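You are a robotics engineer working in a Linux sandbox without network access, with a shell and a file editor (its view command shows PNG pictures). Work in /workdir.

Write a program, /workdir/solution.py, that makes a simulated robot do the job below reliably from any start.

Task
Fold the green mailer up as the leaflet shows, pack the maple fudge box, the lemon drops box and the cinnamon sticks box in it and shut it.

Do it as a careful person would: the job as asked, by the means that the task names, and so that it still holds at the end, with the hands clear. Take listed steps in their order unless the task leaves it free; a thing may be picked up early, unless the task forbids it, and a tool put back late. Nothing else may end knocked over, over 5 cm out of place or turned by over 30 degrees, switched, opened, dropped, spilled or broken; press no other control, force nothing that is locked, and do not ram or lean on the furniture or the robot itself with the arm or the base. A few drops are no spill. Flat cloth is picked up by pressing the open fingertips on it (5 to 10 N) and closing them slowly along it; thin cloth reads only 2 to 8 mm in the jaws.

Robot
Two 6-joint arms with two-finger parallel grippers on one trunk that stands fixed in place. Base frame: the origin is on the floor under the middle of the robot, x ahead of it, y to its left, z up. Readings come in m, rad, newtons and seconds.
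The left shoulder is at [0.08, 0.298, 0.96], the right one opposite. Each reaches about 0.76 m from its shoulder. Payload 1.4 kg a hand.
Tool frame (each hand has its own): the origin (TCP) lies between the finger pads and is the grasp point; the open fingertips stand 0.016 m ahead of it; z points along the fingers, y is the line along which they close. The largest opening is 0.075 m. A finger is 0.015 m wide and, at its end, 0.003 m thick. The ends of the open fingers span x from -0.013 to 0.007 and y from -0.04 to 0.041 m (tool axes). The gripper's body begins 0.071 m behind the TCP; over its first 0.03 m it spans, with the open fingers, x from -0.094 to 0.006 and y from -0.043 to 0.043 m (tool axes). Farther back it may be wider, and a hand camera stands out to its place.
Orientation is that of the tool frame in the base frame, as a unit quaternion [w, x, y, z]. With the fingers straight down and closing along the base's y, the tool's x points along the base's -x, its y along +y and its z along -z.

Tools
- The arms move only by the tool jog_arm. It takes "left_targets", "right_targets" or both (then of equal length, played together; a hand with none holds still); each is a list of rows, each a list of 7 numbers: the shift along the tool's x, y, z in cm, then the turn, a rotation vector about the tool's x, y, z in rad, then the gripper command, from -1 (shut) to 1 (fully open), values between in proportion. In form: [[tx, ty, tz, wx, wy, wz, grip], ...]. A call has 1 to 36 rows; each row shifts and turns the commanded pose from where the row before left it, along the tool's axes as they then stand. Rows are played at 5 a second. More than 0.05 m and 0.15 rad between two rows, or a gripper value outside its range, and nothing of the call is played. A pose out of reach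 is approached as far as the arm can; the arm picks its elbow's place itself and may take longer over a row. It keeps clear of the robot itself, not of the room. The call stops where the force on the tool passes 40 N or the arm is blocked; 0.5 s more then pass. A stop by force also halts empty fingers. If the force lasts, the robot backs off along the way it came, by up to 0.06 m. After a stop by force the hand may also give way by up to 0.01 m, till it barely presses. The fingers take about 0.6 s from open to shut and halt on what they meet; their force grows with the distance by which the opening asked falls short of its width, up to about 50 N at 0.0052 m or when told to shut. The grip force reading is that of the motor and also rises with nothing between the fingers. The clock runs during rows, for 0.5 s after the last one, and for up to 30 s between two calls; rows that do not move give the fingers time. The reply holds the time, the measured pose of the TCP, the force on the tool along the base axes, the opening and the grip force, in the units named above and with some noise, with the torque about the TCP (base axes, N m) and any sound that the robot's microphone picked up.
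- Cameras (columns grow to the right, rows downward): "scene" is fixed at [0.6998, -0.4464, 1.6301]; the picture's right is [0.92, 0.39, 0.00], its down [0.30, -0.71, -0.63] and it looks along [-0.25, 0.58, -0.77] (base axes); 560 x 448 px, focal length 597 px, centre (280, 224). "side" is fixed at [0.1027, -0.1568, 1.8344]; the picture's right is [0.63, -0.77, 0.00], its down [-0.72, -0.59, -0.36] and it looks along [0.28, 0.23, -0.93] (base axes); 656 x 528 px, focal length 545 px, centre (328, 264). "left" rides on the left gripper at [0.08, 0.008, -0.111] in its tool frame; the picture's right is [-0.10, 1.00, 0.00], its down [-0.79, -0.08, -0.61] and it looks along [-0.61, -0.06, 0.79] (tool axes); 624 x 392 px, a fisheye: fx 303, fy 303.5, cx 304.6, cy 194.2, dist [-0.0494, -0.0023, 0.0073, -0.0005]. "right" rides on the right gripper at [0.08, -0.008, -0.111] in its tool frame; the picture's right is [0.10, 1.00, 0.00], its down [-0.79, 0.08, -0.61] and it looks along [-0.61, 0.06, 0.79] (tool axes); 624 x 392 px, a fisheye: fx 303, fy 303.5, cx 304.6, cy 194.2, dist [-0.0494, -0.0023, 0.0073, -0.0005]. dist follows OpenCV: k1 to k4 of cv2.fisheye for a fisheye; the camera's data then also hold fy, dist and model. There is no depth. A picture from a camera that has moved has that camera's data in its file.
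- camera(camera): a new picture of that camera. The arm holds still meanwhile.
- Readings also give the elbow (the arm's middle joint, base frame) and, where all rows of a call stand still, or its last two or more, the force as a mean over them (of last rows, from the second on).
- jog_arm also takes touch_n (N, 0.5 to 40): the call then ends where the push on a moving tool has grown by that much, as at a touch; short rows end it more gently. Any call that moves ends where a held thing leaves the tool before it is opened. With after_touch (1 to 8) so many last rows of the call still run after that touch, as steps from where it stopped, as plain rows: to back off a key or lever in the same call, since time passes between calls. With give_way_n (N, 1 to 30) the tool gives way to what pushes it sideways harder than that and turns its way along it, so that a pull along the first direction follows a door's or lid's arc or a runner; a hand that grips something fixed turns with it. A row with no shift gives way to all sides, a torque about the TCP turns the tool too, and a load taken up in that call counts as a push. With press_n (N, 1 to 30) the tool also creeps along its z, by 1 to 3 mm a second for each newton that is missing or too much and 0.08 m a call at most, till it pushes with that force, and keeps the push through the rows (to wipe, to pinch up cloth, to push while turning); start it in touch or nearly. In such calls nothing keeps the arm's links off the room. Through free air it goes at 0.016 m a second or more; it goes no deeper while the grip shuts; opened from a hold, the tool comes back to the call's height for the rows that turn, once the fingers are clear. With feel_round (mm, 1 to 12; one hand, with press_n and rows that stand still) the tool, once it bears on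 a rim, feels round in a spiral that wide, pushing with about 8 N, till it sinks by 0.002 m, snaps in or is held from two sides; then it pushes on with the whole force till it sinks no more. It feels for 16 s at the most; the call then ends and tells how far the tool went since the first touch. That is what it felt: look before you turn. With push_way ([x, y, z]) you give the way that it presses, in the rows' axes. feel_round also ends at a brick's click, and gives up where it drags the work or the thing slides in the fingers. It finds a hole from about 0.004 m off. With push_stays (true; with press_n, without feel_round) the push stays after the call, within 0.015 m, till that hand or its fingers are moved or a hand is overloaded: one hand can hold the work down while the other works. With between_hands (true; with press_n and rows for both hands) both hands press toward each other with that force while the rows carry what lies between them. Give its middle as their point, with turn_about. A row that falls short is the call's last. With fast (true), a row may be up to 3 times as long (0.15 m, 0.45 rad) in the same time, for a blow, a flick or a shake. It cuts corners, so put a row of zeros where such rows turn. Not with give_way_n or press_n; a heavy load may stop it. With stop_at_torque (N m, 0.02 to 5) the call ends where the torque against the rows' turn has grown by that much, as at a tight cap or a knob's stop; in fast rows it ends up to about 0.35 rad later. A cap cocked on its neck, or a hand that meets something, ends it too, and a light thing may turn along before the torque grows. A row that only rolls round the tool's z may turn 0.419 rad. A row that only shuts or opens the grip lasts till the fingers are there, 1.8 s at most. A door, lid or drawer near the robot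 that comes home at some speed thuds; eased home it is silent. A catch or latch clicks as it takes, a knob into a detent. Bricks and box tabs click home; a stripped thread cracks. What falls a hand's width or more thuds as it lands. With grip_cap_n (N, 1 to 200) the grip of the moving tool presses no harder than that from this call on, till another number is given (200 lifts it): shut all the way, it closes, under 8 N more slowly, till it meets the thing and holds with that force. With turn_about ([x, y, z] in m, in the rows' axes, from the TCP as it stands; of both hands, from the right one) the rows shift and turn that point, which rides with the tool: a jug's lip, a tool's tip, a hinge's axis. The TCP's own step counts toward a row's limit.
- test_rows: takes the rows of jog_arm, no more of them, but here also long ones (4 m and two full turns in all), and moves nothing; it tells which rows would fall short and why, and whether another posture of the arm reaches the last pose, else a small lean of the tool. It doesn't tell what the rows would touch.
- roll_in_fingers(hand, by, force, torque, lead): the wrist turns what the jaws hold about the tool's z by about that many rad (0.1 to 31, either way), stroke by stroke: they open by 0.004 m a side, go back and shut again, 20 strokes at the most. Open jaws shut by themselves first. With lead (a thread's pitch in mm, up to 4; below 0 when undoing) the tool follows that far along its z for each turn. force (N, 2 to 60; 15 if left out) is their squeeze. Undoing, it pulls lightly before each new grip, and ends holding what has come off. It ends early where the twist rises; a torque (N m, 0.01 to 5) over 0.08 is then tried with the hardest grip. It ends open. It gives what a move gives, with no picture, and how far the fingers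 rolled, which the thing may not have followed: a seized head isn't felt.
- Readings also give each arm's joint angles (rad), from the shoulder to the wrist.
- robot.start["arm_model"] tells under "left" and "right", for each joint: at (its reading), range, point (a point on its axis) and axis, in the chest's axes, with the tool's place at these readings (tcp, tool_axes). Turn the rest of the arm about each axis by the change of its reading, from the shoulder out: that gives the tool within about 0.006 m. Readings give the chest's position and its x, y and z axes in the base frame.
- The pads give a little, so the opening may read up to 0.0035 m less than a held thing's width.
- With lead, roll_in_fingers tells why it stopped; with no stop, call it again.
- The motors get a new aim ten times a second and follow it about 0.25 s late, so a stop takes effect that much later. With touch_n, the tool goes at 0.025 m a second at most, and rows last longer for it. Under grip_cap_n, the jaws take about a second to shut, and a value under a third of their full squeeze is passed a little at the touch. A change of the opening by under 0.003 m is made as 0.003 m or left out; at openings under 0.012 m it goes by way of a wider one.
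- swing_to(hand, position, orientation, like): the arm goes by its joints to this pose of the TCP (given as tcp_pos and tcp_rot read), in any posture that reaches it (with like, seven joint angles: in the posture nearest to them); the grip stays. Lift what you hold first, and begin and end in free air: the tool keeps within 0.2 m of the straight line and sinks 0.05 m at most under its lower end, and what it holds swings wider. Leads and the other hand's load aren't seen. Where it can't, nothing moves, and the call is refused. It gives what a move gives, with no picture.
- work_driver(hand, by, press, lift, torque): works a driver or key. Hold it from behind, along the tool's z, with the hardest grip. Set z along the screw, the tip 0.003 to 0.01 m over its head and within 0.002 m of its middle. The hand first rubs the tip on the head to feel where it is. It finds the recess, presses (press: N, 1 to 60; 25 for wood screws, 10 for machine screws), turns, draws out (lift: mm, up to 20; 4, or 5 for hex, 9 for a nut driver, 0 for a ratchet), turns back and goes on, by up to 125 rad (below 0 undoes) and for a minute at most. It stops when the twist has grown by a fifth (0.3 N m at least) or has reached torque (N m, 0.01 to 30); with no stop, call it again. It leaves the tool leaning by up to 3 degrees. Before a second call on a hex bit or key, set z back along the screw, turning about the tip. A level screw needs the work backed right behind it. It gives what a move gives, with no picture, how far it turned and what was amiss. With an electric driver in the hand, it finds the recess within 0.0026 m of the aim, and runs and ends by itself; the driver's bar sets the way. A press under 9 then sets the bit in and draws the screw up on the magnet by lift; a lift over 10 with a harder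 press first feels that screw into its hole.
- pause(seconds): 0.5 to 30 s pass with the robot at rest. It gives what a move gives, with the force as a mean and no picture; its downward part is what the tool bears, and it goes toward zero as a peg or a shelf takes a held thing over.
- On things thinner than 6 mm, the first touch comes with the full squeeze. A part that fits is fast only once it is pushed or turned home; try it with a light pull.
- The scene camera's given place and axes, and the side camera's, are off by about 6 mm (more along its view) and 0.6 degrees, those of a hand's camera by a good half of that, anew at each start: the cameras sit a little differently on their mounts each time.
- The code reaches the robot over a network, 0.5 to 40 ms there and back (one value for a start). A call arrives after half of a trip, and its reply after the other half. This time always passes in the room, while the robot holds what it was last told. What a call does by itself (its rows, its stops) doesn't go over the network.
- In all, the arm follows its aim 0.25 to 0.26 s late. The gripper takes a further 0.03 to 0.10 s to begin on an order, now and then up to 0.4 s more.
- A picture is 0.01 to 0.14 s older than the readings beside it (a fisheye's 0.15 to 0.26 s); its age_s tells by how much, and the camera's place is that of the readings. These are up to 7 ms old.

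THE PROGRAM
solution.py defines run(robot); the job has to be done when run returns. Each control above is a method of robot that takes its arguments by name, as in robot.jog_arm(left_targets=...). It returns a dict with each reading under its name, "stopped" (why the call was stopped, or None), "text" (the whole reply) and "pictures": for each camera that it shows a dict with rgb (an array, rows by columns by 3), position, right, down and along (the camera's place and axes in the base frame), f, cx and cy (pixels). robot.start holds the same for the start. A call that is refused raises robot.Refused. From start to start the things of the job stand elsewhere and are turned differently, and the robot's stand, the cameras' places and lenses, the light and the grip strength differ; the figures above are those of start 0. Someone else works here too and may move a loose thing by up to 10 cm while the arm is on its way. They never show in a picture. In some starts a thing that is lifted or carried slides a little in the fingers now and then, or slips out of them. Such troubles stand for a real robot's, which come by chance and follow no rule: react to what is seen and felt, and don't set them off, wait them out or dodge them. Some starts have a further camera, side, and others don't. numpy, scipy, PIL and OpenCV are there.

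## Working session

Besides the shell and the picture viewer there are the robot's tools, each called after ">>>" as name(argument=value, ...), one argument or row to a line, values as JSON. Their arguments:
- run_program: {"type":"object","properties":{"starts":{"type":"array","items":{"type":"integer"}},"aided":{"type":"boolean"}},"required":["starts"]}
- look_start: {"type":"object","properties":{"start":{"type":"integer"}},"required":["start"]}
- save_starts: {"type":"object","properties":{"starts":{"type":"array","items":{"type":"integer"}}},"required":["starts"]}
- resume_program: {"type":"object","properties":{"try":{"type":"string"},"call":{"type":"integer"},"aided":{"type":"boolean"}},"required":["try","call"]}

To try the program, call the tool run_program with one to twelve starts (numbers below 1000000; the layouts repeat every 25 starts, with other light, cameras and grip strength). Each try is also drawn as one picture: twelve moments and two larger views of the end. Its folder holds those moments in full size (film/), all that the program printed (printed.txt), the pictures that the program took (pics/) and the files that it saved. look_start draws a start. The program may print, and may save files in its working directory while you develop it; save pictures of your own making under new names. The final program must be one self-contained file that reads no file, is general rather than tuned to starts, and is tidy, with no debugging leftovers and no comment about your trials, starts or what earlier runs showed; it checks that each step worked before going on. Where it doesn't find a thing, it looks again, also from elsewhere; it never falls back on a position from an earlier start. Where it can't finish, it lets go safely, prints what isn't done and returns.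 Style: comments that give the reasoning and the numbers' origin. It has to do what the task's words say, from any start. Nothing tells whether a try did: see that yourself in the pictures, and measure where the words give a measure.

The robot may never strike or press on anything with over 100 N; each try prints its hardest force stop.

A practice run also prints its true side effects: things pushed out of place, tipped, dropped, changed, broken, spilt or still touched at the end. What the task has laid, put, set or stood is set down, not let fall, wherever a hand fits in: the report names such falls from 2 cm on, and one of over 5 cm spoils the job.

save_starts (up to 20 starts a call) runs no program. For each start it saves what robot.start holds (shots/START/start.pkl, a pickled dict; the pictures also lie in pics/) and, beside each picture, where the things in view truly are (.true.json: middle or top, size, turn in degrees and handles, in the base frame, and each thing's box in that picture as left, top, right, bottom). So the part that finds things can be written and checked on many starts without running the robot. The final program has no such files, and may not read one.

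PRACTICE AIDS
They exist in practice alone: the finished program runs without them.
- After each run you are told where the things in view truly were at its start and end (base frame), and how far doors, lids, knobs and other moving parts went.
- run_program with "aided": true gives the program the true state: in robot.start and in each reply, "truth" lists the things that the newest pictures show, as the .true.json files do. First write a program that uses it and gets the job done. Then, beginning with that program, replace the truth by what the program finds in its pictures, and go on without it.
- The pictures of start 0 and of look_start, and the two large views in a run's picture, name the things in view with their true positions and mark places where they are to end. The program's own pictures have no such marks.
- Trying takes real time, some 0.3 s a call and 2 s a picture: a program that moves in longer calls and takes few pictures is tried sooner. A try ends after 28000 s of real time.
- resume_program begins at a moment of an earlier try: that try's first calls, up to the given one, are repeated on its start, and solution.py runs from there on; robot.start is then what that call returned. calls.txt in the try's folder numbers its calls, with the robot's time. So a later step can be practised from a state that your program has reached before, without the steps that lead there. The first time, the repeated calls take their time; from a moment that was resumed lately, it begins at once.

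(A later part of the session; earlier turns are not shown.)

```bash
cd /workdir && ls && wc -l src/*.py && cat mk.sh
```

```text
T.pkl
a.txt
b.txt
cam.py
ed.py
feas.py
jt58.pkl
leaf.pkl
lib.py
lint.py
looks.pkl
mk.sh
nn.sh
off.py
old
pics
runs
sheet.py
shots
slerp.py
solution.py
src
src_062
src_065
src_066
src_070
src_old1
start0
t1.py
t10.py
t11.py
t12.py
t13.py
t14.py
t15.py
t16.py
t17.py
t18.py
t19.py
t2.py
t20.py
t21.py
t22.py
t23.py
t24.py
t25.py
t26.py
t27.py
t28.py
t29.py
t3.py
t30.py
t31.py
t32.py
t33.py
t34.py
t35.py
t36.py
t37.py
t38.py
t39.py
t4.py
t40.py
t41.py
t42.py
t43.py
t44.py
t5.py
t6.out
t6.py
t6a.txt
t6b.out
t6b.txt
t7.py
t8.py
t9.py
top.py
tt.py
v
x_aid.py
x_aid2.py
x_f.py
x_p.py
x_run.py
   121 src/a_arm.py
   179 src/b_move.py
    52 src/c_shape.py
   120 src/d_mailer.py
   145 src/dbg.py
   345 src/e_plan.py
   414 src/f_see.py
   125 src/f_things.py
   129 src/g_act.py
   213 src/h_jobs.py
    87 src/i_pack.py
    91 src/j_shut.py
   192 src/k_folds.py
   190 src/l_watch.py
   353 src/m_hands.py
   145 src/n_job.py
  2901 total
# usage: mk.sh exp.py [run:start/ckpt ...]
cd /workdir; cat src/[a-w]_*.py src/dbg.py $1 > solution.py; shift
for s in "$@"; do D=$(python -c "from sheet import rdir;print(rdir('${s%/*}'))"); echo "CK.append('$(base64 -w0 $D/ck_${s#*/}.pkl)')" >> solution.py; echo $(basename $D) $(grep "CKPT ${s#*/} " $D/notes.txt); done
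python -c "import ast;ast.parse(open('solution.py').read())"
```

```bash
cd /workdir && cat src/n_job.py src/dbg.py x_run.py
```

```text
# ------------------------------------------------------------------ the job
class Packer(Hands):
    chance = np.random.default_rng(0)

    def relocate(self, search, things):
        """Slides the mailer to the first place that a search offers and to which there is a way."""
        for _ in range(4):
            self.release()
            legs = plan_slide(self.room, self.mailer, search, things)
            if legs is None:
                break
            print('relocate', [([s.hand for s in S], *way[-1][:2].round(3).tolist(), round(way[-1][2] / DEG)) for S, way in legs])    #D
            try:
                for strokes, way in legs:
                    self.slide(strokes, way)
                    self.review(strokes[-1].hand, {})
                return True
            except Failed as trouble:
                print(f'While moving the mailer: {trouble}.')
                self.review(strokes[-1].hand, {})
        return False

    def make_room_for(self, folds):
        """One place for all these folds if there is any, else one for the first few."""
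        if not any(self.relocate(folding_places, folds[:n]) for n in sorted({len(folds), min(len(folds), 5), min(len(folds), 3), 1})[::-1]):
            raise NoPlace(f'there is no place at which the {folds[0].name} can be folded')

    def review(self, hand, result):
        """Inspects the mailer; if it is not made out, once more with both hands out of the way."""
        try:
            self.inspect(hand, result)
        except Failed as trouble:
            print(f'While looking: {trouble}.')
            self.hands_off()
            self.inspect(other(hand), result)

    def ready(self, fold, tries):
        """Gives a stroke for a fold, if there is one here; the other hand then holds the mailer, if that is needed."""
        def jobs():    # after some tries, the next best strokes get their turn
            found = fold.jobs(self.mailer.placed())
            for job in found:
                job.cost = job.cost + self.chance.uniform(0, 0.002 * max(tries - 2, 0))
            return found
        if self.holder and fold.holds and other(self.holder.hand) in fold.hands:
            rest = self.bulk(self.holder.hand)
            for stroke in best_strokes(self.room, jobs(), other(self.holder.hand), self.mailer.place, rest, 3):
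                if apart(stroke.bulk(), rest) > 0.012:
                    return stroke
        self.release()
        _, stroke, hold = best_pair(self.room, jobs(), fold.holds and fold.holds(self.mailer.placed()), self.mailer.place, fold.hands)
        if hold:
            self.park(stroke.hand)
            self.grab(hold)
        return stroke

    def make(self, fold, later):
        """Works on a crease until the pictures show it folded."""
        for tries in range(12):
            if fold.done(self.mailer):
                return
            stroke, result = None, {}
            try:
                stroke = self.ready(fold, tries)
                if not stroke:
                    self.make_room_for([fold, *later])
                    continue
                print(f'--- {fold.name} {fold.act} {stroke.hand} {stroke.score * 1000:.0f}')    #D
                result = fold.result
                getattr(self, fold.act)(stroke)
            except NoPlace:
                raise
            except Failed as trouble:
                print(f'While folding the {fold.name}: {trouble}.')
                result = {} if isinstance(trouble, Moved) else result
            self.review(stroke.hand if stroke else self.free_hands()[0], result)
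            if fold.done(self.mailer):    # what a fold does to the other creases is surer than a poor view of them
                others = {name: angle for name, angle in result.items() if 'ear' in name != fold.name and abs(self.mailer.angle(name) - angle) > 12}
                self.eyes.expect(*((fold.result, 1) if fold.locks else (others, 4)))
        if not fold.done(self.mailer):
            raise Failed(f'the {fold.name} does not stay folded')

    def fold_all(self, folds):
        self.make_room_for(folds)
        for k, fold in enumerate(folds):
            self.make(fold, folds[k + 1:])
        self.release()

    def pack(self, box, level):
        for _ in range(10):
            plan = Transfer(self.mailer, box, level).plan(self.room, self.mailer)
            if not plan:
                if not self.relocate(packing_places, self.boxes):
                    break
                continue
            fetch, put, _ = plan
            print(f'--- {box.name} {plan[0].hand} {plan[0].score * 1000:.0f}', plan[2])    #D
            try:
                self.lift_box(fetch, box)
                self.set_box(put, box)
            except Failed as trouble:
                print(f'While packing the {box.name} box: {trouble}.')
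                self.unload(fetch, box)
                self.review(fetch.hand, {})
            self.locate(box)
            if box.packed:
                return
        raise Failed(f'the {box.name} box is not in the mailer')

    def pack_all(self):
        self.relocate(packing_places, self.boxes)
        for level, box in enumerate(self.boxes):
            self.pack(box, level)

    def shut_lid(self):
        self.fold_all(LID)
        for hand in HANDS:
            self.park(hand)
        self.wait(3)    # a lid that is not held by its tuck comes up again
        self.review(HANDS[0], {'lid': self.mailer.angle('lid')})
        self.make(LID[-1], [])

    def hands_off(self):
        """Lets go of everything and takes both hands away."""
        for act in (self.release, *(functools.partial(step, hand) for step in (self.lower_load, self.park) for hand in HANDS)):
            try:
                act()
            except Failed as trouble:
                print(f'While taking the hands away: {trouble}.')


def run(robot):
    packer = Packer(robot)
    steps = [('finding the things', packer.survey), ('calibrating the hands', packer.calibrate),
             ('raising the front wall', lambda: packer.fold_all(FRONT)), ('folding the walls', lambda: packer.fold_all(WALLS)),
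             ('folding the right side', lambda: packer.fold_all(RIGHT_SIDE)), ('packing the boxes', packer.pack_all), ('shutting the lid', packer.shut_lid)]
    try:
        while steps:
            steps[0][1]()
            del steps[0]
        print('The mailer is folded, packed and shut.')
    except Failed as trouble:
        print(f'Stopped, since {trouble}. Not done: {", ".join(name for name, _ in steps)}.')
    packer.hands_off()

import pickle
np.set_printoptions(precision=3, suppress=True, linewidth=200, formatter={'float':lambda v:f'{v:.4g}' if abs(v)>1e-4 else '0'})
LOG=[]; PREV={}
class Spy:
    def __init__(s,robot): s.robot=robot; s.start=robot.start; s.Refused=robot.Refused; s.last=robot.start; s.truth={}; s.note(robot.start); s.n=0; s.keys=set()
    def note(s,r):
        for t in r.get('truth') or []: s.truth[t['name']]=t
    def __getattr__(s,k):
        f=getattr(s.robot,k)
        def g(**kw):
            r=f(**kw); s.note(r); s.n+=1
            for a in r:
                if a not in s.start and a not in s.keys and a not in('taken','left_mean force','right_mean force') and not any(x in a for x in('allow a turn','stopped in','out of reach','stops so far')): say('  KEY',s.n,a[:60],str(r[a])[:80]); s.keys.update([a] if 'mean' in a or a in('stopped','text') else [])
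            if 'left_tcp_pos' in r: s.last={a:b for a,b in r.items() if a not in('pictures','truth','text')}
            LOG.append(dict(call=k,n=s.n,kw=kw if k=='camera' else None,r=s.last,truth=dict(s.truth),fresh=[t['name'] for t in r.get('truth') or []],pic=r['pictures'][kw['camera']] if k=='camera' else None,text=r.get('text','')[-300:] if k!='camera' else ''))
            return r
        return g
    def ang(s): return {k[13:]:t['now'] for k,t in s.truth.items() if 'now' in t and abs(t['now'])>0.3}
    def frame(s):
        m=s.truth['green mailer']; return np.array([*m['centre'][:2],0.75]),turn([0,0,m['yaw']*DEG])
def savelog(): pickle.dump(LOG,open('log.pkl','wb'))
def tname(n):
    s={'L':'left ','R':'right '}.get(n[-1],''); n=n[:-2] if s else n
    return 'green mailer '+s+{'front':'front wall','back':'back wall','tuck':'tuck flap','wing':'lid wing','outer':'outer wall','top':'wall top','inner':'inner wall'}.get(n,n)
def true_mailer(tr,fresh=None):
    m=tr['green mailer']; st=np.zeros(6+len(CREASES)); st[:2]=m['centre'][:2]; st[5]=m['yaw']*DEG
    for n in CREASES:
        if tname(n) in tr: st[INDEX[n]]=tr[tname(n)]['now']*DEG
    if fresh:
        ax=turn(st[5]*Z); get=lambda n,k:np.array(tr[tname(n)][k]); has=lambda n:tname(n) in fresh
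        def el(n,sg):
            a=ax.T@get(n,'axis')*(-SIDES[n[-1]]); a=a*sg; return np.arctan2(a[2],a[1]*sg)
        for wall,sg in(('back',1),('front',-1)):
            for sd in 'LR':
                if not has(wall) and has(f'{wall} ear {sd}'): st[INDEX[wall]]=el(f'{wall} ear {sd}',sg)
        if not(has('back') or has('back ear L') or has('back ear R')) and has('lid'):
            a=ax.T@(get('lid','pivot')-[*st[:2],TABLE+.0015]); st[INDEX['back']]=np.arctan2(a[2],a[1]-.0566)
        for sd in 'LR':
            if not has('lid') and has('wing '+sd): st[INDEX['lid']]=(el('wing '+sd,1)+1)%(2*np.pi)-1-st[INDEX['back']]
        for n in ('front','back','lid'):
            if not has(n): tr[tname(n)]={**tr.get(tname(n),{}),'now':round(st[INDEX[n]]/DEG,1)}
        M=Mailer(st); A=[];B=[]
        for n in CREASES:
            if tname(n) in fresh:
                P=PANELS[n]; R,t=M.frames[n]; v=t+R@(P.crease+P.axis*dot(P.middle-P.crease,P.axis))
                if n[:-2] in('outer','top','inner') or n in('front','back','lid','tuck'): A.append(v[:2]-st[:2]); B.append(np.array(tr[tname(n)]['pivot'][:2])-st[:2])
        if A:
            A=np.array(A);B=np.array(B); st[5]+=np.sum(A[:,0]*B[:,1]-A[:,1]*B[:,0])/(np.sum(A*A)+0.004)
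    return Mailer(st)
def tm(robot): return true_mailer(robot.truth,LOG[-1]['fresh'] if LOG else [t['name'] for t in robot.start.get('truth') or []])
def angs(robot):
    t=tm(robot); fr=LOG[-1]['fresh'] if LOG else []; ab=lambda n:n.replace('front ear ','fe').replace('back ear ','be').replace(' ','')
    ch=[n for n in CREASES if abs(t.angle(n)-PREV.get(n,0))>1.5]; PREV.update({n:t.angle(n) for n in ch})
    return ' '.join(f"{ab(n)}{'=' if tname(n) in fr else '~'}{t.angle(n):.0f}" for n in ch)+(f" TILT{robot.truth['green mailer']['tilt']}" if robot.truth['green mailer']['tilt']>1 else '')
def cmp(w,tag=''):
    t=tm(w.robot); m=w.mailer; fr=LOG[-1]['fresh']
    print(tag,'n',w.robot.n,'pose err',((m.state[:2]-t.state[:2])*1000).round(1),round((m.yaw-t.yaw)/DEG,1),{n:(round(t.angle(n),1),round(m.angle(n),1)) for n in CREASES if tname(n) in fr and abs(m.angle(n)-t.angle(n))>1.5})
def sync(w,pose=True):
    t=tm(w.robot)
    fr=LOG[-1]['fresh'] if LOG else [x['name'] for x in w.robot.start.get('truth') or []]
    for n in CREASES: w.eyes.expect({n:t.angle(n)},0.5 if tname(n) in fr else 4)
    if pose:
        for k,s in ((0,0.0007),(1,0.0007),(5,0.003)): w.eyes.reset(k,t.state[k],s)
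def loc(w,p): m=w.mailer; return (m.axes.T@(p-m.origin)*1000).round(1)
NOTES=[]
def say(*a):
    NOTES.append(' '.join(map(str,a)))
_print=print
def print(*a,**k):
    say(*a)
    if str(a[0]).startswith(('While','FAILED','Trace','calls','Not','The')): _print(*a,**k)
def _note(w,tag,stroke,step):
    A=w.arms[stroke.hand]; ax=turn(stroke.place[2]*Z); extra=[]
    if 'green mailer' in w.robot.truth:
        t=tm(w.robot); m=w.mailer; extra=[angs(w.robot),*(['moved',mv.round(0)] if np.abs(mv:=np.r_[loc(w,t.origin)[:2],(t.yaw-m.yaw)/DEG]).max()>1.5 else [])]
    say(f'  {w.robot.n} {tag}: off',(-ax.T@w.miss(stroke,step)*1000).round(0),*(['rot',ro.round(0)] if np.abs(ro:=ax.T@turn_of(A.pose()[1]@stroke.pose(step)[1].T)/DEG).max()>2.5 else []),*(['w',round(A.width*1000,1)] if A.width>0.0005 else []),'F',(ax.T@A.load).round(0),*(['Ft',ft.round(0)] if np.abs(ft:=ax.T@np.linalg.solve(jacobian(stroke.hand,A.q_read).T,A.trim*STIFFNESS)[:3]).max()>2.5 else []),*extra)
Worker.note=_note
def _played(w,paths):
    for key in w.reply:
        if 'hand out of reach' in key: print(key[:10], key[58:], w.reply[key])
    for hand in paths:
        a = w.arms[hand]; e = np.linalg.norm(a.sent[0] - a.pose_read[0]); dq = inverse(hand, *a.sent) - a.q_read
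        if w.reply['stopped']: print('  lag', hand, round(e * 1000), dq.round(2))
    if w.reply['stopped']: print('Stopped:', w.reply['stopped'][:70])
Body.played=_played
_views=Worker.views
def _v(w,cameras):
    V=_views(w,cameras); import sys
    for v,l in zip(V,LOG[-len(V):]):
        l['ctx']=dict(by=[sys._getframe(k).f_code.co_name for k in (1,2,3)],arms={h:dict(a.__dict__) for h,a in w.arms.items()},state=w.eyes.state.copy(),spread=w.eyes.spread.astype(np.float32),held=w.holder and w.holder.hand,info=getattr(w,'info',None))
    return V
Worker.views=_v
def true_box(tr,n):
    b=Box(n); t=tr[n+' box']; b.place=np.array([*t['centre'][:2],t['yaw']*DEG]); b.bottom=t['centre'][2]-0.008; return b
def snap(w,*c):
    for n in c or ('scene',): w.picture(n)
def ckpt(w,name,**extra):
    w.clock=w.reply.get('clock',0)
    d=dict(arms={h:dict(a.__dict__) for h,a in w.arms.items()},eyes={k:v for k,v in w.eyes.__dict__.items() if k!='arms'},room={k:v for k,v in w.room.__dict__.items() if k!='heed'},truth=w.robot.truth,n=w.robot.n,extra=extra,
           boxes=[dict(b.__dict__) for b in w.boxes],holder=w.holder and saveS(w.holder),w={k:v for k,v in w.__dict__.items() if k not in('called','robot','arms','eyes','room','reply','seen','boxes','holder')})
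    pickle.dump(d,open(f'ck_{name}.pkl','wb')); say('CKPT',name,'call',w.robot.n,'clock',w.reply.get('clock'),'wall',round(time.time()-T0))
CK=[]; T0=time.time()
def restore(w):
    import base64
    d=min((pickle.loads(base64.b64decode(c)) for c in CK),key=lambda d:sum(np.linalg.norm(d['arms'][h]['pose_read'][0]-w.arms[h].pose_read[0]) for h in HANDS)+abs(d['w'].get('clock',0)-w.robot.start['clock'])*1e-4)
    for h,a in w.arms.items(): a.__dict__.update(d['arms'][h])
    for b,x in zip(w.boxes,d['boxes']): b.__dict__.update(x)
    w.eyes.__dict__.update(d['eyes']); w.room.__dict__.update(d['room']); w.__dict__.update(d['w']); w.robot.truth={**d['truth'],**w.robot.truth}; w.robot.n=d['n']; w.holder=d['holder'] and loadS(d['holder']); shim(w)
    return d['extra']
def run(robot):
    robot=Spy(robot); w=Packer(robot)
    try: main(w)
    except Failed as e: print('FAILED',e)
    except Exception:
        import traceback; print(traceback.format_exc())
    finally:
        try: w.hands_off()
        except Exception:
            import traceback; print(traceback.format_exc())
        print('calls',robot.n,'wall',round(time.time()-T0),'cpu',round(time.process_time())); savelog(); open('notes.txt','w').write('\n'.join(NOTES)+'\n')
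def whole(w,until=None):
    T=[('survey',w.survey),('calib',w.calibrate)]
    for s,folds in (('F',FRONT),('A',WALLS),('B',RIGHT_SIDE),('C',None),('D',LID)):
        if folds:
            T+=[(s,lambda f=folds:w.make_room_for(f))]+[(f'{s}{k}',lambda f=f,l=folds[k+1:]:w.make(f,l)) for k,f in enumerate(folds)]+[(s+'r',w.release)]
        else: T+=[(s,lambda:w.relocate(packing_places,w.boxes))]+[(f'C{k}',lambda k=k:w.pack(w.boxes[k],k)) for k in range(3)]
    T+=[('end',lambda:[[w.park(h) for h in HANDS],w.wait(3),w.inspect('left',{'lid':w.mailer.angle('lid')}),w.make(LID[-1],[]),print('The END')])]
    at=restore(w)['at'] if CK and w.robot.start['clock']>0 else 'survey'
    for name,f in T[[n for n,_ in T].index(at):]:
        ckpt(w,name,at=name)
        if name==until: break
        f()
def saveS(S):
    return dict(hand=S.hand,R=S.R,tip=S.tip,shift=S.shift,place=S.place,score=S.score,steps=[{**vars(s),'mailer':s.mailer.state,'against':None} for s in S.steps])
def loadS(d):
    S=Stroke.__new__(Stroke); S.press=18; S.__dict__.update(d); S.steps=[Step(**{**s,'mailer':Mailer(s['mailer'])}) for s in d['steps']]; return S
VERBOSE=False
def need(ok):
    if not ok: raise Failed('need')
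def shim(w):
    if not w.room.edges and hasattr(w.room,'edge'): w.room.edges=[w.room.edge]
    if 'board' in w.room.blocks:
        for b in w.boxes:
            if b.place is not None and not b.packed: w.put(b,b.place)
def verr(w,st):
    t=tm(w.robot); m=Mailer(st[MAILER]); fr=LOG[-1]['fresh']; ab=lambda n:n.replace('front ear ','fe').replace('back ear ','be').replace(' ','')
    return str(((m.place-t.place)*[1e3,1e3,1/DEG]).round())+' '+' '.join(f"{ab(n)}:{t.angle(n):.0f}>{m.angle(n):.0f}" for n in CREASES if abs(t.angle(n)-m.angle(n))>4 and tname(n) in fr and n[:3]!='top')
def judged(w,k,f,main):
    if w.robot.truth: say(f"   {w.robot.n} see{k} {f.found.sum()}/{len(f.found)}{'' if f.matches else ' NO'}{'' if all(map(f.sure_of,main)) else ' ??'}",[f'{n} {f.state[INDEX[n]]/DEG:.0f}' for n in main],verr(w,f.state),'|',angs(w.robot))
    else: say(f"   {w.robot.n} see{k} {f.found.sum()}/{len(f.found)}{'' if f.matches else ' NO'}{'' if all(map(f.sure_of,main)) else ' ??'}",[f'{n} {f.state[INDEX[n]]/DEG:.0f}' for n in main])
def aimed(w,box,score,p):
    if not w.robot.truth: return
    b=true_box(w.robot.truth,box.name); say('     aim',round(score,2),((p-b.place)[:2]*1000).round(1),round(((p[2]-b.place[2])/DEG+90)%180-90,1))
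Watcher.judged,Watcher.aimed=judged,aimed
_check,_inspect,_locate=Watcher.check,Watcher.inspect,Watcher.locate
def check(w,views):
    h=views[0].name; rel=lambda:loc(w,w.arms[h].pose()[0]); b=rel(); ok=_check(w,views); say('   look',w.robot.n,h,len(views),'' if ok else 'NO MATCH',(rel()-b).round(0),verr(w,w.eyes.state) if w.robot.truth else ''); return ok
def inspect(w,hand,result):
    w.info=dict(before=w.eyes.state.copy(),result=result); _inspect(w,hand,result); w.info=None
def locate(w,box):
    w.info=dict(box=box.name); _locate(w,box); w.info=None
    if w.robot.truth: b=true_box(w.robot.truth,box.name); say('    ',w.robot.n,box.name,box.packed,'true',loc(w,np.r_[b.place[:2],b.bottom]),round((b.place[2]-w.mailer.yaw)/DEG),'tilt',w.robot.truth[box.name+' box']['tilt'],'err',((box.place-b.place)[:2]*1000).round())
Watcher.check,Watcher.inspect,Watcher.locate=check,inspect,locate
def main(w): whole(w)
```

```bash
cd /workdir && cat src/l_watch.py src/j_shut.py
```

```text
# ------------------------------------------------------------------ looking
FIXED = ('scene', 'side')
# High postures from which the hands' cameras sweep the table: azimuth and wrist pitch of the left arm.
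LOOK_ROUND = [((0.5, 1.3), (-0.4, 1.3)), ((1.1, 1.1), (0.05, 0.9))]


class Watcher(Worker):
    """Keeps track of where things are."""

    def __init__(self, robot):
        super().__init__(robot)
        self.boxes, self.missed = [Box(name) for name in BOXES], False

    def look_round(self, postures):
        views = []
        for hand, s in zip(HANDS, (1, -1)):
            self.park(other(hand))
            for azimuth, pitch in postures:
                self.travel(hand, np.r_[s * azimuth, PARK[hand][1:3], pitch, 0, 0])
                views += self.views([hand])
            self.park(hand)
        return self.views(FIXED) + views

    def adopt(self, views, reach, yaws):
        """Searches each view for the mailer, and fits them one by one, the clearest first. Gives those that fit."""
        finds = [find_mailer([view], self.mailer, reach, yaws) for view in views]
        order, fitting = np.argsort([-score for score, _ in finds]), []
        for k, value, size in zip((0, 1, 5), finds[order[0]][1], (0.02, 0.02, 0.1)):
            self.eyes.reset(k, value, size)
        for k in order:
            fit = self.eyes.fit([views[k]])
            if fit.matches and fit.found.sum() > 40:
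                self.eyes.accept(fit.state, fit.spread)
                fitting.append(views[k])
        for view in views:
            view.place(self.eyes.state)
        return fitting

    def survey(self):
        """Finds the blank, the leaflet, the boxes on their board and the table's edge."""
        views = []
        self.eyes.reset(0, 0.4, 0.4)    # the middle of what the arms can reach
        for postures in LOOK_ROUND:
            views += self.look_round(postures)
            if len(self.adopt(views, 0.45, np.arange(-180, 180, 8) * DEG)) < 2:
                continue
            mailer = self.mailer
            seen, leaflet = find_leaflet(views, mailer)
            _, near = max((find_box(views, box, mailer.place, 0.55, [ON_BOARD]) for box in self.boxes[1:]), key=lambda found: found[0])
            _, board = find_board(views, near)
            finds = [find_box(views, box, board, 0.16, [ON_BOARD]) for box in self.boxes]
            print('survey', round(seen, 2), [round(f[0], 2) for f in finds])    #D
            if min(seen, *(score for score, _ in finds)) > 0.6:
                break
        else:
            raise Failed('the mailer, its leaflet or a box is not to be seen')
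        half = np.array([*BOARD[:2], 0]) / 2 + [0.003, 0.003, 0]
        self.room.blocks.update(leaflet=leaflet_block(leaflet), board=(np.r_[board[:2], TABLE], axes_of(board), -half - 0.1 * Z, half + BOARD[2] * Z))
        for box, (_, place) in zip(self.boxes, finds):
            self.put(box, place)
        # the board lies square to the table, and the leaflet faces the front edge
        self.room.edges = find_table_edges(views, mailer, board[2] + np.pi * round((leaflet[2] - board[2]) / np.pi))
        self.room.cleared = mailer.place

    def stack_top(self, box):
        return TABLE + CARD + BOX_HEIGHT * sum(b.packed for b in self.boxes if b is not box)

    def put(self, box, place):
        """Notes where a box is, which also tells what it lies on."""
        middle, (origin, axes, low, high) = np.r_[place[:2], TABLE + 0.001], self.room.blocks['board']
        box.packed = box_gap(middle, -TRAY * [0.6, 0.6, 0], TRAY * [0.6, 0.6, 1], self.mailer.origin, self.mailer.axes) < 0
        box.place, box.bottom = place, self.stack_top(box) if box.packed else ON_BOARD if box_gap(middle, low, high, origin, axes) < 0 else TABLE
        self.room.blocks[box.name] = box.block()
        if box.packed:
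            del self.room.blocks[box.name]

    def calibrate(self):
        """Close views of the flat blank tell each camera's seat on its hand, and how far the joints are from their readings."""
        for hand in HANDS:
            seated = False
            for x, y, spare in ((0, 60, False), (0, 130, True), (0, 0, True), (-110, -60, False), (110, -60, False)):
                if not (seated and spare) and self.view_from([hand], self.mailer.at(x, y, 0), [0.2, 0.23], *(() if x else (-0.1, 0.015))):
                    views = self.views([hand])
                    seated = seated or self.eyes.fit_fingers(views[0])
                    if not self.check(views):
                        self.inspect(hand, {})
            print('fingers', hand, seated)    #D
            self.park(hand)

    def check(self, views):
        """Corrects the arms and the mailer by pictures, if they show it about where it should be."""
        self.eyes.loosen(0.0007, 0.2)
        fit = self.eyes.fit(views)
        if fit.matches:
            self.eyes.accept(fit.state, fit.spread)
        return fit.matches

    def aim(self, stroke):
        """Has a look from where the hand is, and aims its stroke anew."""
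        views = self.views([stroke.hand])
        seen = self.check(views) or self.check(views + self.views(FIXED))
        self.missed = not seen and not self.missed    # missed twice, with better views in between: it is this view that is poor
        if self.missed or np.abs((self.mailer.place - stroke.place) / [0.015, 0.015, 0.08]).max() > 1:
            raise Moved('the mailer is not where it was')
        stroke.place = self.mailer.place

    def take(self, stroke):
        self.begin(stroke)
        self.aim(stroke)

    def judge(self, views, result):
        """The best fit among the shapes between the last known one and that which a stroke should have left."""
        before, fits = {name: self.mailer.angle(name) for name in result}, []
        span = max([abs(result[name] - before[name]) for name in result], default=0)
        for share in np.linspace(1, 0, 1 + int(np.ceil(span / 22))):
            guess = self.eyes.fork()
            for name in result:
                size = 0.5 if name.startswith('top') else np.clip(abs(result[name] - before[name]) / 2, 4, 10)
                guess.expect({name: before[name] + share * (result[name] - before[name])}, size)
            guess.rest(self.holder)
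            fits.append(guess.fit(views))
            fits[-1].score += 5 * (share == 1)    # most strokes do what they should
            if fits[0].matches and all(map(fits[0].sure_of, list(result)[:1])):
                break
        return max(fits, key=lambda fit: fit.score)

    def inspect(self, hand, result):
        """Sees how the mailer stands after a stroke: first from where the hand is, then from better places."""
        self.eyes.stir(result)
        known, main, best = self.eyes, list(result)[:1], None
        for k, aim in enumerate((None, 0.2, 0.45, 0.05)):
            if best:
                self.eyes = known.fork()    # the arm goes round the likeliest shape
                self.eyes.state[MAILER] = best.state[MAILER] if best.matches else self.mailer.bent(result).state
                target = np.mean([self.mailer.on(name, *1000 * PANELS[name].middle) for name in (*main, *main, 'floor')], 0)
                try:
                    hand = self.view_from(self.free_hands(), target, [0.25, 0.3], aim, 0.01) or hand
                finally:
                    self.eyes = known
            if not (best and best.matches):
                fixed = self.views(FIXED)
            views = fixed + self.views([hand])
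            best = self.judge(views, result)
            if not best.matches:
                best = max(best, self.find_again(views, result), key=lambda fit: fit.score)
            self.judged(k, best, main)    #D
            if best.matches and (k > 1 or all(map(best.sure_of, main))):
                return self.eyes.accept(best.state, best.spread)
        raise Failed('the mailer is not to be recognised')

    def find_again(self, views, result):
        """Searches as far round the mailer's last place as someone may have moved it."""
        known, fits = self.eyes, []
        for shape in (known.mailer, known.mailer.bent(result))[:1 + bool(result)]:
            for view in views:
                view.place(known.state)
            self.eyes = known.fork()
            self.eyes.moved_to(find_mailer(views, shape, 0.15, shape.yaw + np.arange(-48, 49, 6) * DEG)[1])
            fits.append(self.judge(views, result))
            self.eyes = known
        return max(fits, key=lambda fit: fit.score)

    def locate(self, box):
        """Looks for a box where it should be, then as far round as it may have been moved, then all over the table."""
        for reach in (0.03, 0.15, 0.5):
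            if reach > 0.2:
                views = self.look_round(LOOK_ROUND[0])
            else:
                hand = self.view_from(HANDS, np.r_[box.place[:2], box.bottom], [0.25 + reach / 2, 0.3 + reach / 2], 0.2, 0.02)
                views = self.views([hand, *FIXED])
            score, place = find_box(views, box, box.place, reach, [box.bottom] if reach < 0.1 else [TABLE, ON_BOARD, self.stack_top(box)], self.room)
            print('   locate', box.name, reach, round(score, 2))    #D
            if score > 0.5:
                break
        else:
            raise Failed(f'the {box.name} box is not to be seen')
        self.put(box, place)

    def aim_at(self, box, stroke):
        """Has a look from above a box, and aims the stroke anew."""
        views = self.views([stroke.hand])
        score, place = find_box(views, box, box.place, 0.11, [box.bottom], self.room)
        score, place = fit_box(views[0], box, place if score > 0.55 else box.place)
        place[2] += np.pi * round((stroke.place[2] - place[2]) / np.pi)
        self.aimed(box, score, place)    #D
        if score < 0.15 or np.linalg.norm((place - stroke.place) / [0.028, 0.028, 0.3]) > 1:
            raise Moved('it is not where it was')
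        box.place = stroke.place = place


# ---------------------------------------------------------------- shutting
def tuck_jobs(m, peak, lean=-62):
    """The jaws take the tuck flap by its edge and fold it; the lid goes back meanwhile, which spares the wrist."""
    jobs, now = [], m.angle('lid')
    for across, first in itertools.product((-75, -60, -45, -30, 30, 45, 60, 75), (10, 35)):
        x, y = np.sign(across) * min(1.5 * abs(across), 30 + abs(across) / 2, 62), np.interp(abs(across), [0, 60, 90], [287, 282, 272])

        def at(a, lid, opening=CARD):
            return gripping(m.bent({'tuck': a, 'lid': lid}), 'tuck', x, y, opening)
        start, end = at(first, now, 0.06).but(point=m.on('tuck', x, y), mailer=m), at(kept(peak), -kept(-lean), 0.06)
        arc = [at(a, np.interp(a, [first, peak], [now, lean])) for a in np.linspace(first, peak, 7)]
        steps = [start.but(back=0.045, touch=()), start, start.but(opening=CARD, shut=True), *arc,
                 at((peak + kept(peak)) / 2, (lean - kept(-lean)) / 2), end.but(opening=CARD, shut=True), end, end.but(back=0.045)]
        options = np.array([tool_axes(turn(-across * DEG * Z) @ -Y, way * Z) for way in (1, -1)])
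        jobs.append(Job(steps, options, 0 * Z, 0.00005 * first))
    return jobs


def wing_jobs(m, side, peak):
    """The side of a finger ploughs a wing in by its edge, where the lever is longest; the hand turns along, and the lid gives way to and fro."""
    s, name, lid = SIDES[side], 'wing ' + side, m.angle('lid')
    options = np.array([hand_axes([-np.sin(inward * DEG), np.cos(inward * DEG), -np.tan(pitch * DEG)], Z, s) @ turn(roll * DEG * Z)
                        for inward in (54, 62, 70) for pitch in (28, 38, 48) for roll in range(0, 360, 20)])
    options = options[(s * options[:, 0, 0] < 0.35) & (s * (turn(-s * 55 * DEG * Z) @ options)[:, 0, 0] < 0.2)]    # a finger's sloping back would catch on the edge

    def at(a, gives=None):
        turned, yields = (np.interp(a, (0, 20, 55, 85, 110, 160), values) for values in ((0, 0, 35, 55, 55, 55), (0, 14, 12, 3, -5, -12)))
        return pushing(m.bent({name: a, 'lid': lid + (yields if gives is None else gives)}), name, s * 144, 186, swing=turn(-s * turned * DEG * Z))
    now, rest = m.angle(name), kept(peak)
    arc = [at(a) for a in np.linspace(now, peak, 2 + int((peak - now) / 20))]
    start, end = at(now - 12).but(mailer=m, aside=s * 0.01 * X, touch=()), at(rest, -4).but(aside=s * 0.018 * X, touch=())
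    steps = [start.but(back=0.03, aside=s * 0.025 * X), start, *arc, at((peak + rest) / 2, -8), at(rest, -4), end, end.but(back=0.045)]
    return [Job(steps, options, SHUT_TIP - 0.028 * Z, 0.003 * options[:, 2, 2] ** 2 + 0.002 * np.abs(options[:, 1, 2]))]


def front_wall_jobs(m):
    """A wall that still leans out may be bent upright by the grip, which keeps the hand off the trunk."""
    options, jobs, now = family(Z, range(-50, 51, 10), [0], Y), [], m.angle('front')
    for x, bend in itertools.product((-50, 50), {0, max(0, 92 - now) * (now < 82)}):
        down = gripping(m.bent({'front': now + bend}), 'front', x, -114, force=-6 * Z)
        around = down.but(opening=0.03 + 0.0016 * bend, force=0 * Z, shut=False, mailer=m)
        jobs.append(Job([around.but(point=down.point + 0.055 * down.mailer.way('front'), touch=()), around, down], options, 0 * Z,
                        0.003 * np.abs(options[:, 0, 2]) + 0.0002 * bend))
    return jobs


def side_wall_jobs(m):
    return [job for side in SIDES if m.angle('outer ' + side) > 80 for job in wall_jobs(m, side)]


def handle_jobs(m):
    """The flat blank is dragged under pressing fingertips; a raised wall is a handle."""
    if m.flat():
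        return press_jobs(m, [(0, 0), (-130, 0), (130, 0), (0, 92), (0, 190), (200, 0), (-200, 0)])
    return side_wall_jobs(m) + front_wall_jobs(m)


def tucked(m):
    """From 58 degrees on, the tuck flap is behind the front wall and holds the lid."""
    return m.angle('lid') > 58 and m.angle('tuck') > 80


def shut_jobs(m):
    """The front finger of the open hand draws the lid forward by the tuck and folds that in; the rear finger then presses the lid down.

    Early on, the tuck would spring out of the thumb notch, so the jaws let it go in small steps while the lid is kept down."""
    options, lid, tuck = family(Y, range(-30, 31, 10), [0]), m.angle('lid'), m.angle('tuck')

    def at(lid, tuck, squeeze=0.0, opening=None, press=0.0):
        bent, swing = m.bent({'lid': lid, 'tuck': tuck}), turn(np.interp(lid, (-38, 35, 70, 90), (5, 12, 21, 12)) * DEG * X)
        front, rear = bent.on('tuck', 0, np.interp(lid, (48, 58, 70), (279, 275, 267)), -1.5), bent.on('lid', 0, 200, -1.5)
        if opening is None:
            across = (rear - front) @ bent.face('lid') / (swing @ Y @ bent.face('lid'))
            return Step(front, FULL_OPEN + squeeze * (across - FULL_OPEN), bent, ('tuck', 'lid', 'front'), swing=swing, force=-press * Z)
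        return Step(rear - opening * swing @ Y, opening, bent, ('tuck', 'lid', 'front'), swing=swing)
    down = [at(a, b, opening=mm / 1000) for a, b, mm in ((72, 108, 48), (73, 104, 52), (74, 102, 56), (75, 100, 60), (77, 98, 65),
                                                         (80, 96, 70), (85, 93, 75), (90, 90, 75))]
    down.append(down[-1].but(aside=-0.009 * Z, mailer=None))    # card and arm give; the lid is to come to its stop
    if tucked(m):
        start = at(min(lid, 85) - 10, tuck, opening=FULL_OPEN).but(mailer=m, touch=())
        arc = [at(a, 90, opening=FULL_OPEN) for a in np.linspace(min(lid, 85), 90, 3)] + down[-1:]
    else:
        first = np.clip(lid, 5, 35)    # a lid that has been down before stands farther forward
        start = at(lid, tuck - 18).but(mailer=m, touch=())
        arc = [at(a, b, squeeze, press=press) for a, b, squeeze, press in (
            (lid, tuck, 0, 0), ((lid + first) / 2, (tuck + 88) / 2, 0, 0), (first, 88, 0, 0), ((first + 35) / 2, 98, 0.5, 0),
            (35, 110, 1, 1), (48, 114, 1, 3), (58, 114, 1, 4), (70, 112, 1, 4), (71, 112, 1, 2), (72, 112, 1, 0))] + down
    steps = [start.but(back=0.04), start, *arc, down[-2].but(back=0.06)]
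    return [Job(steps, options, finger_tips(options, -Y) + lowest_corner(options), 0.00005 * from_upright(options))]
```

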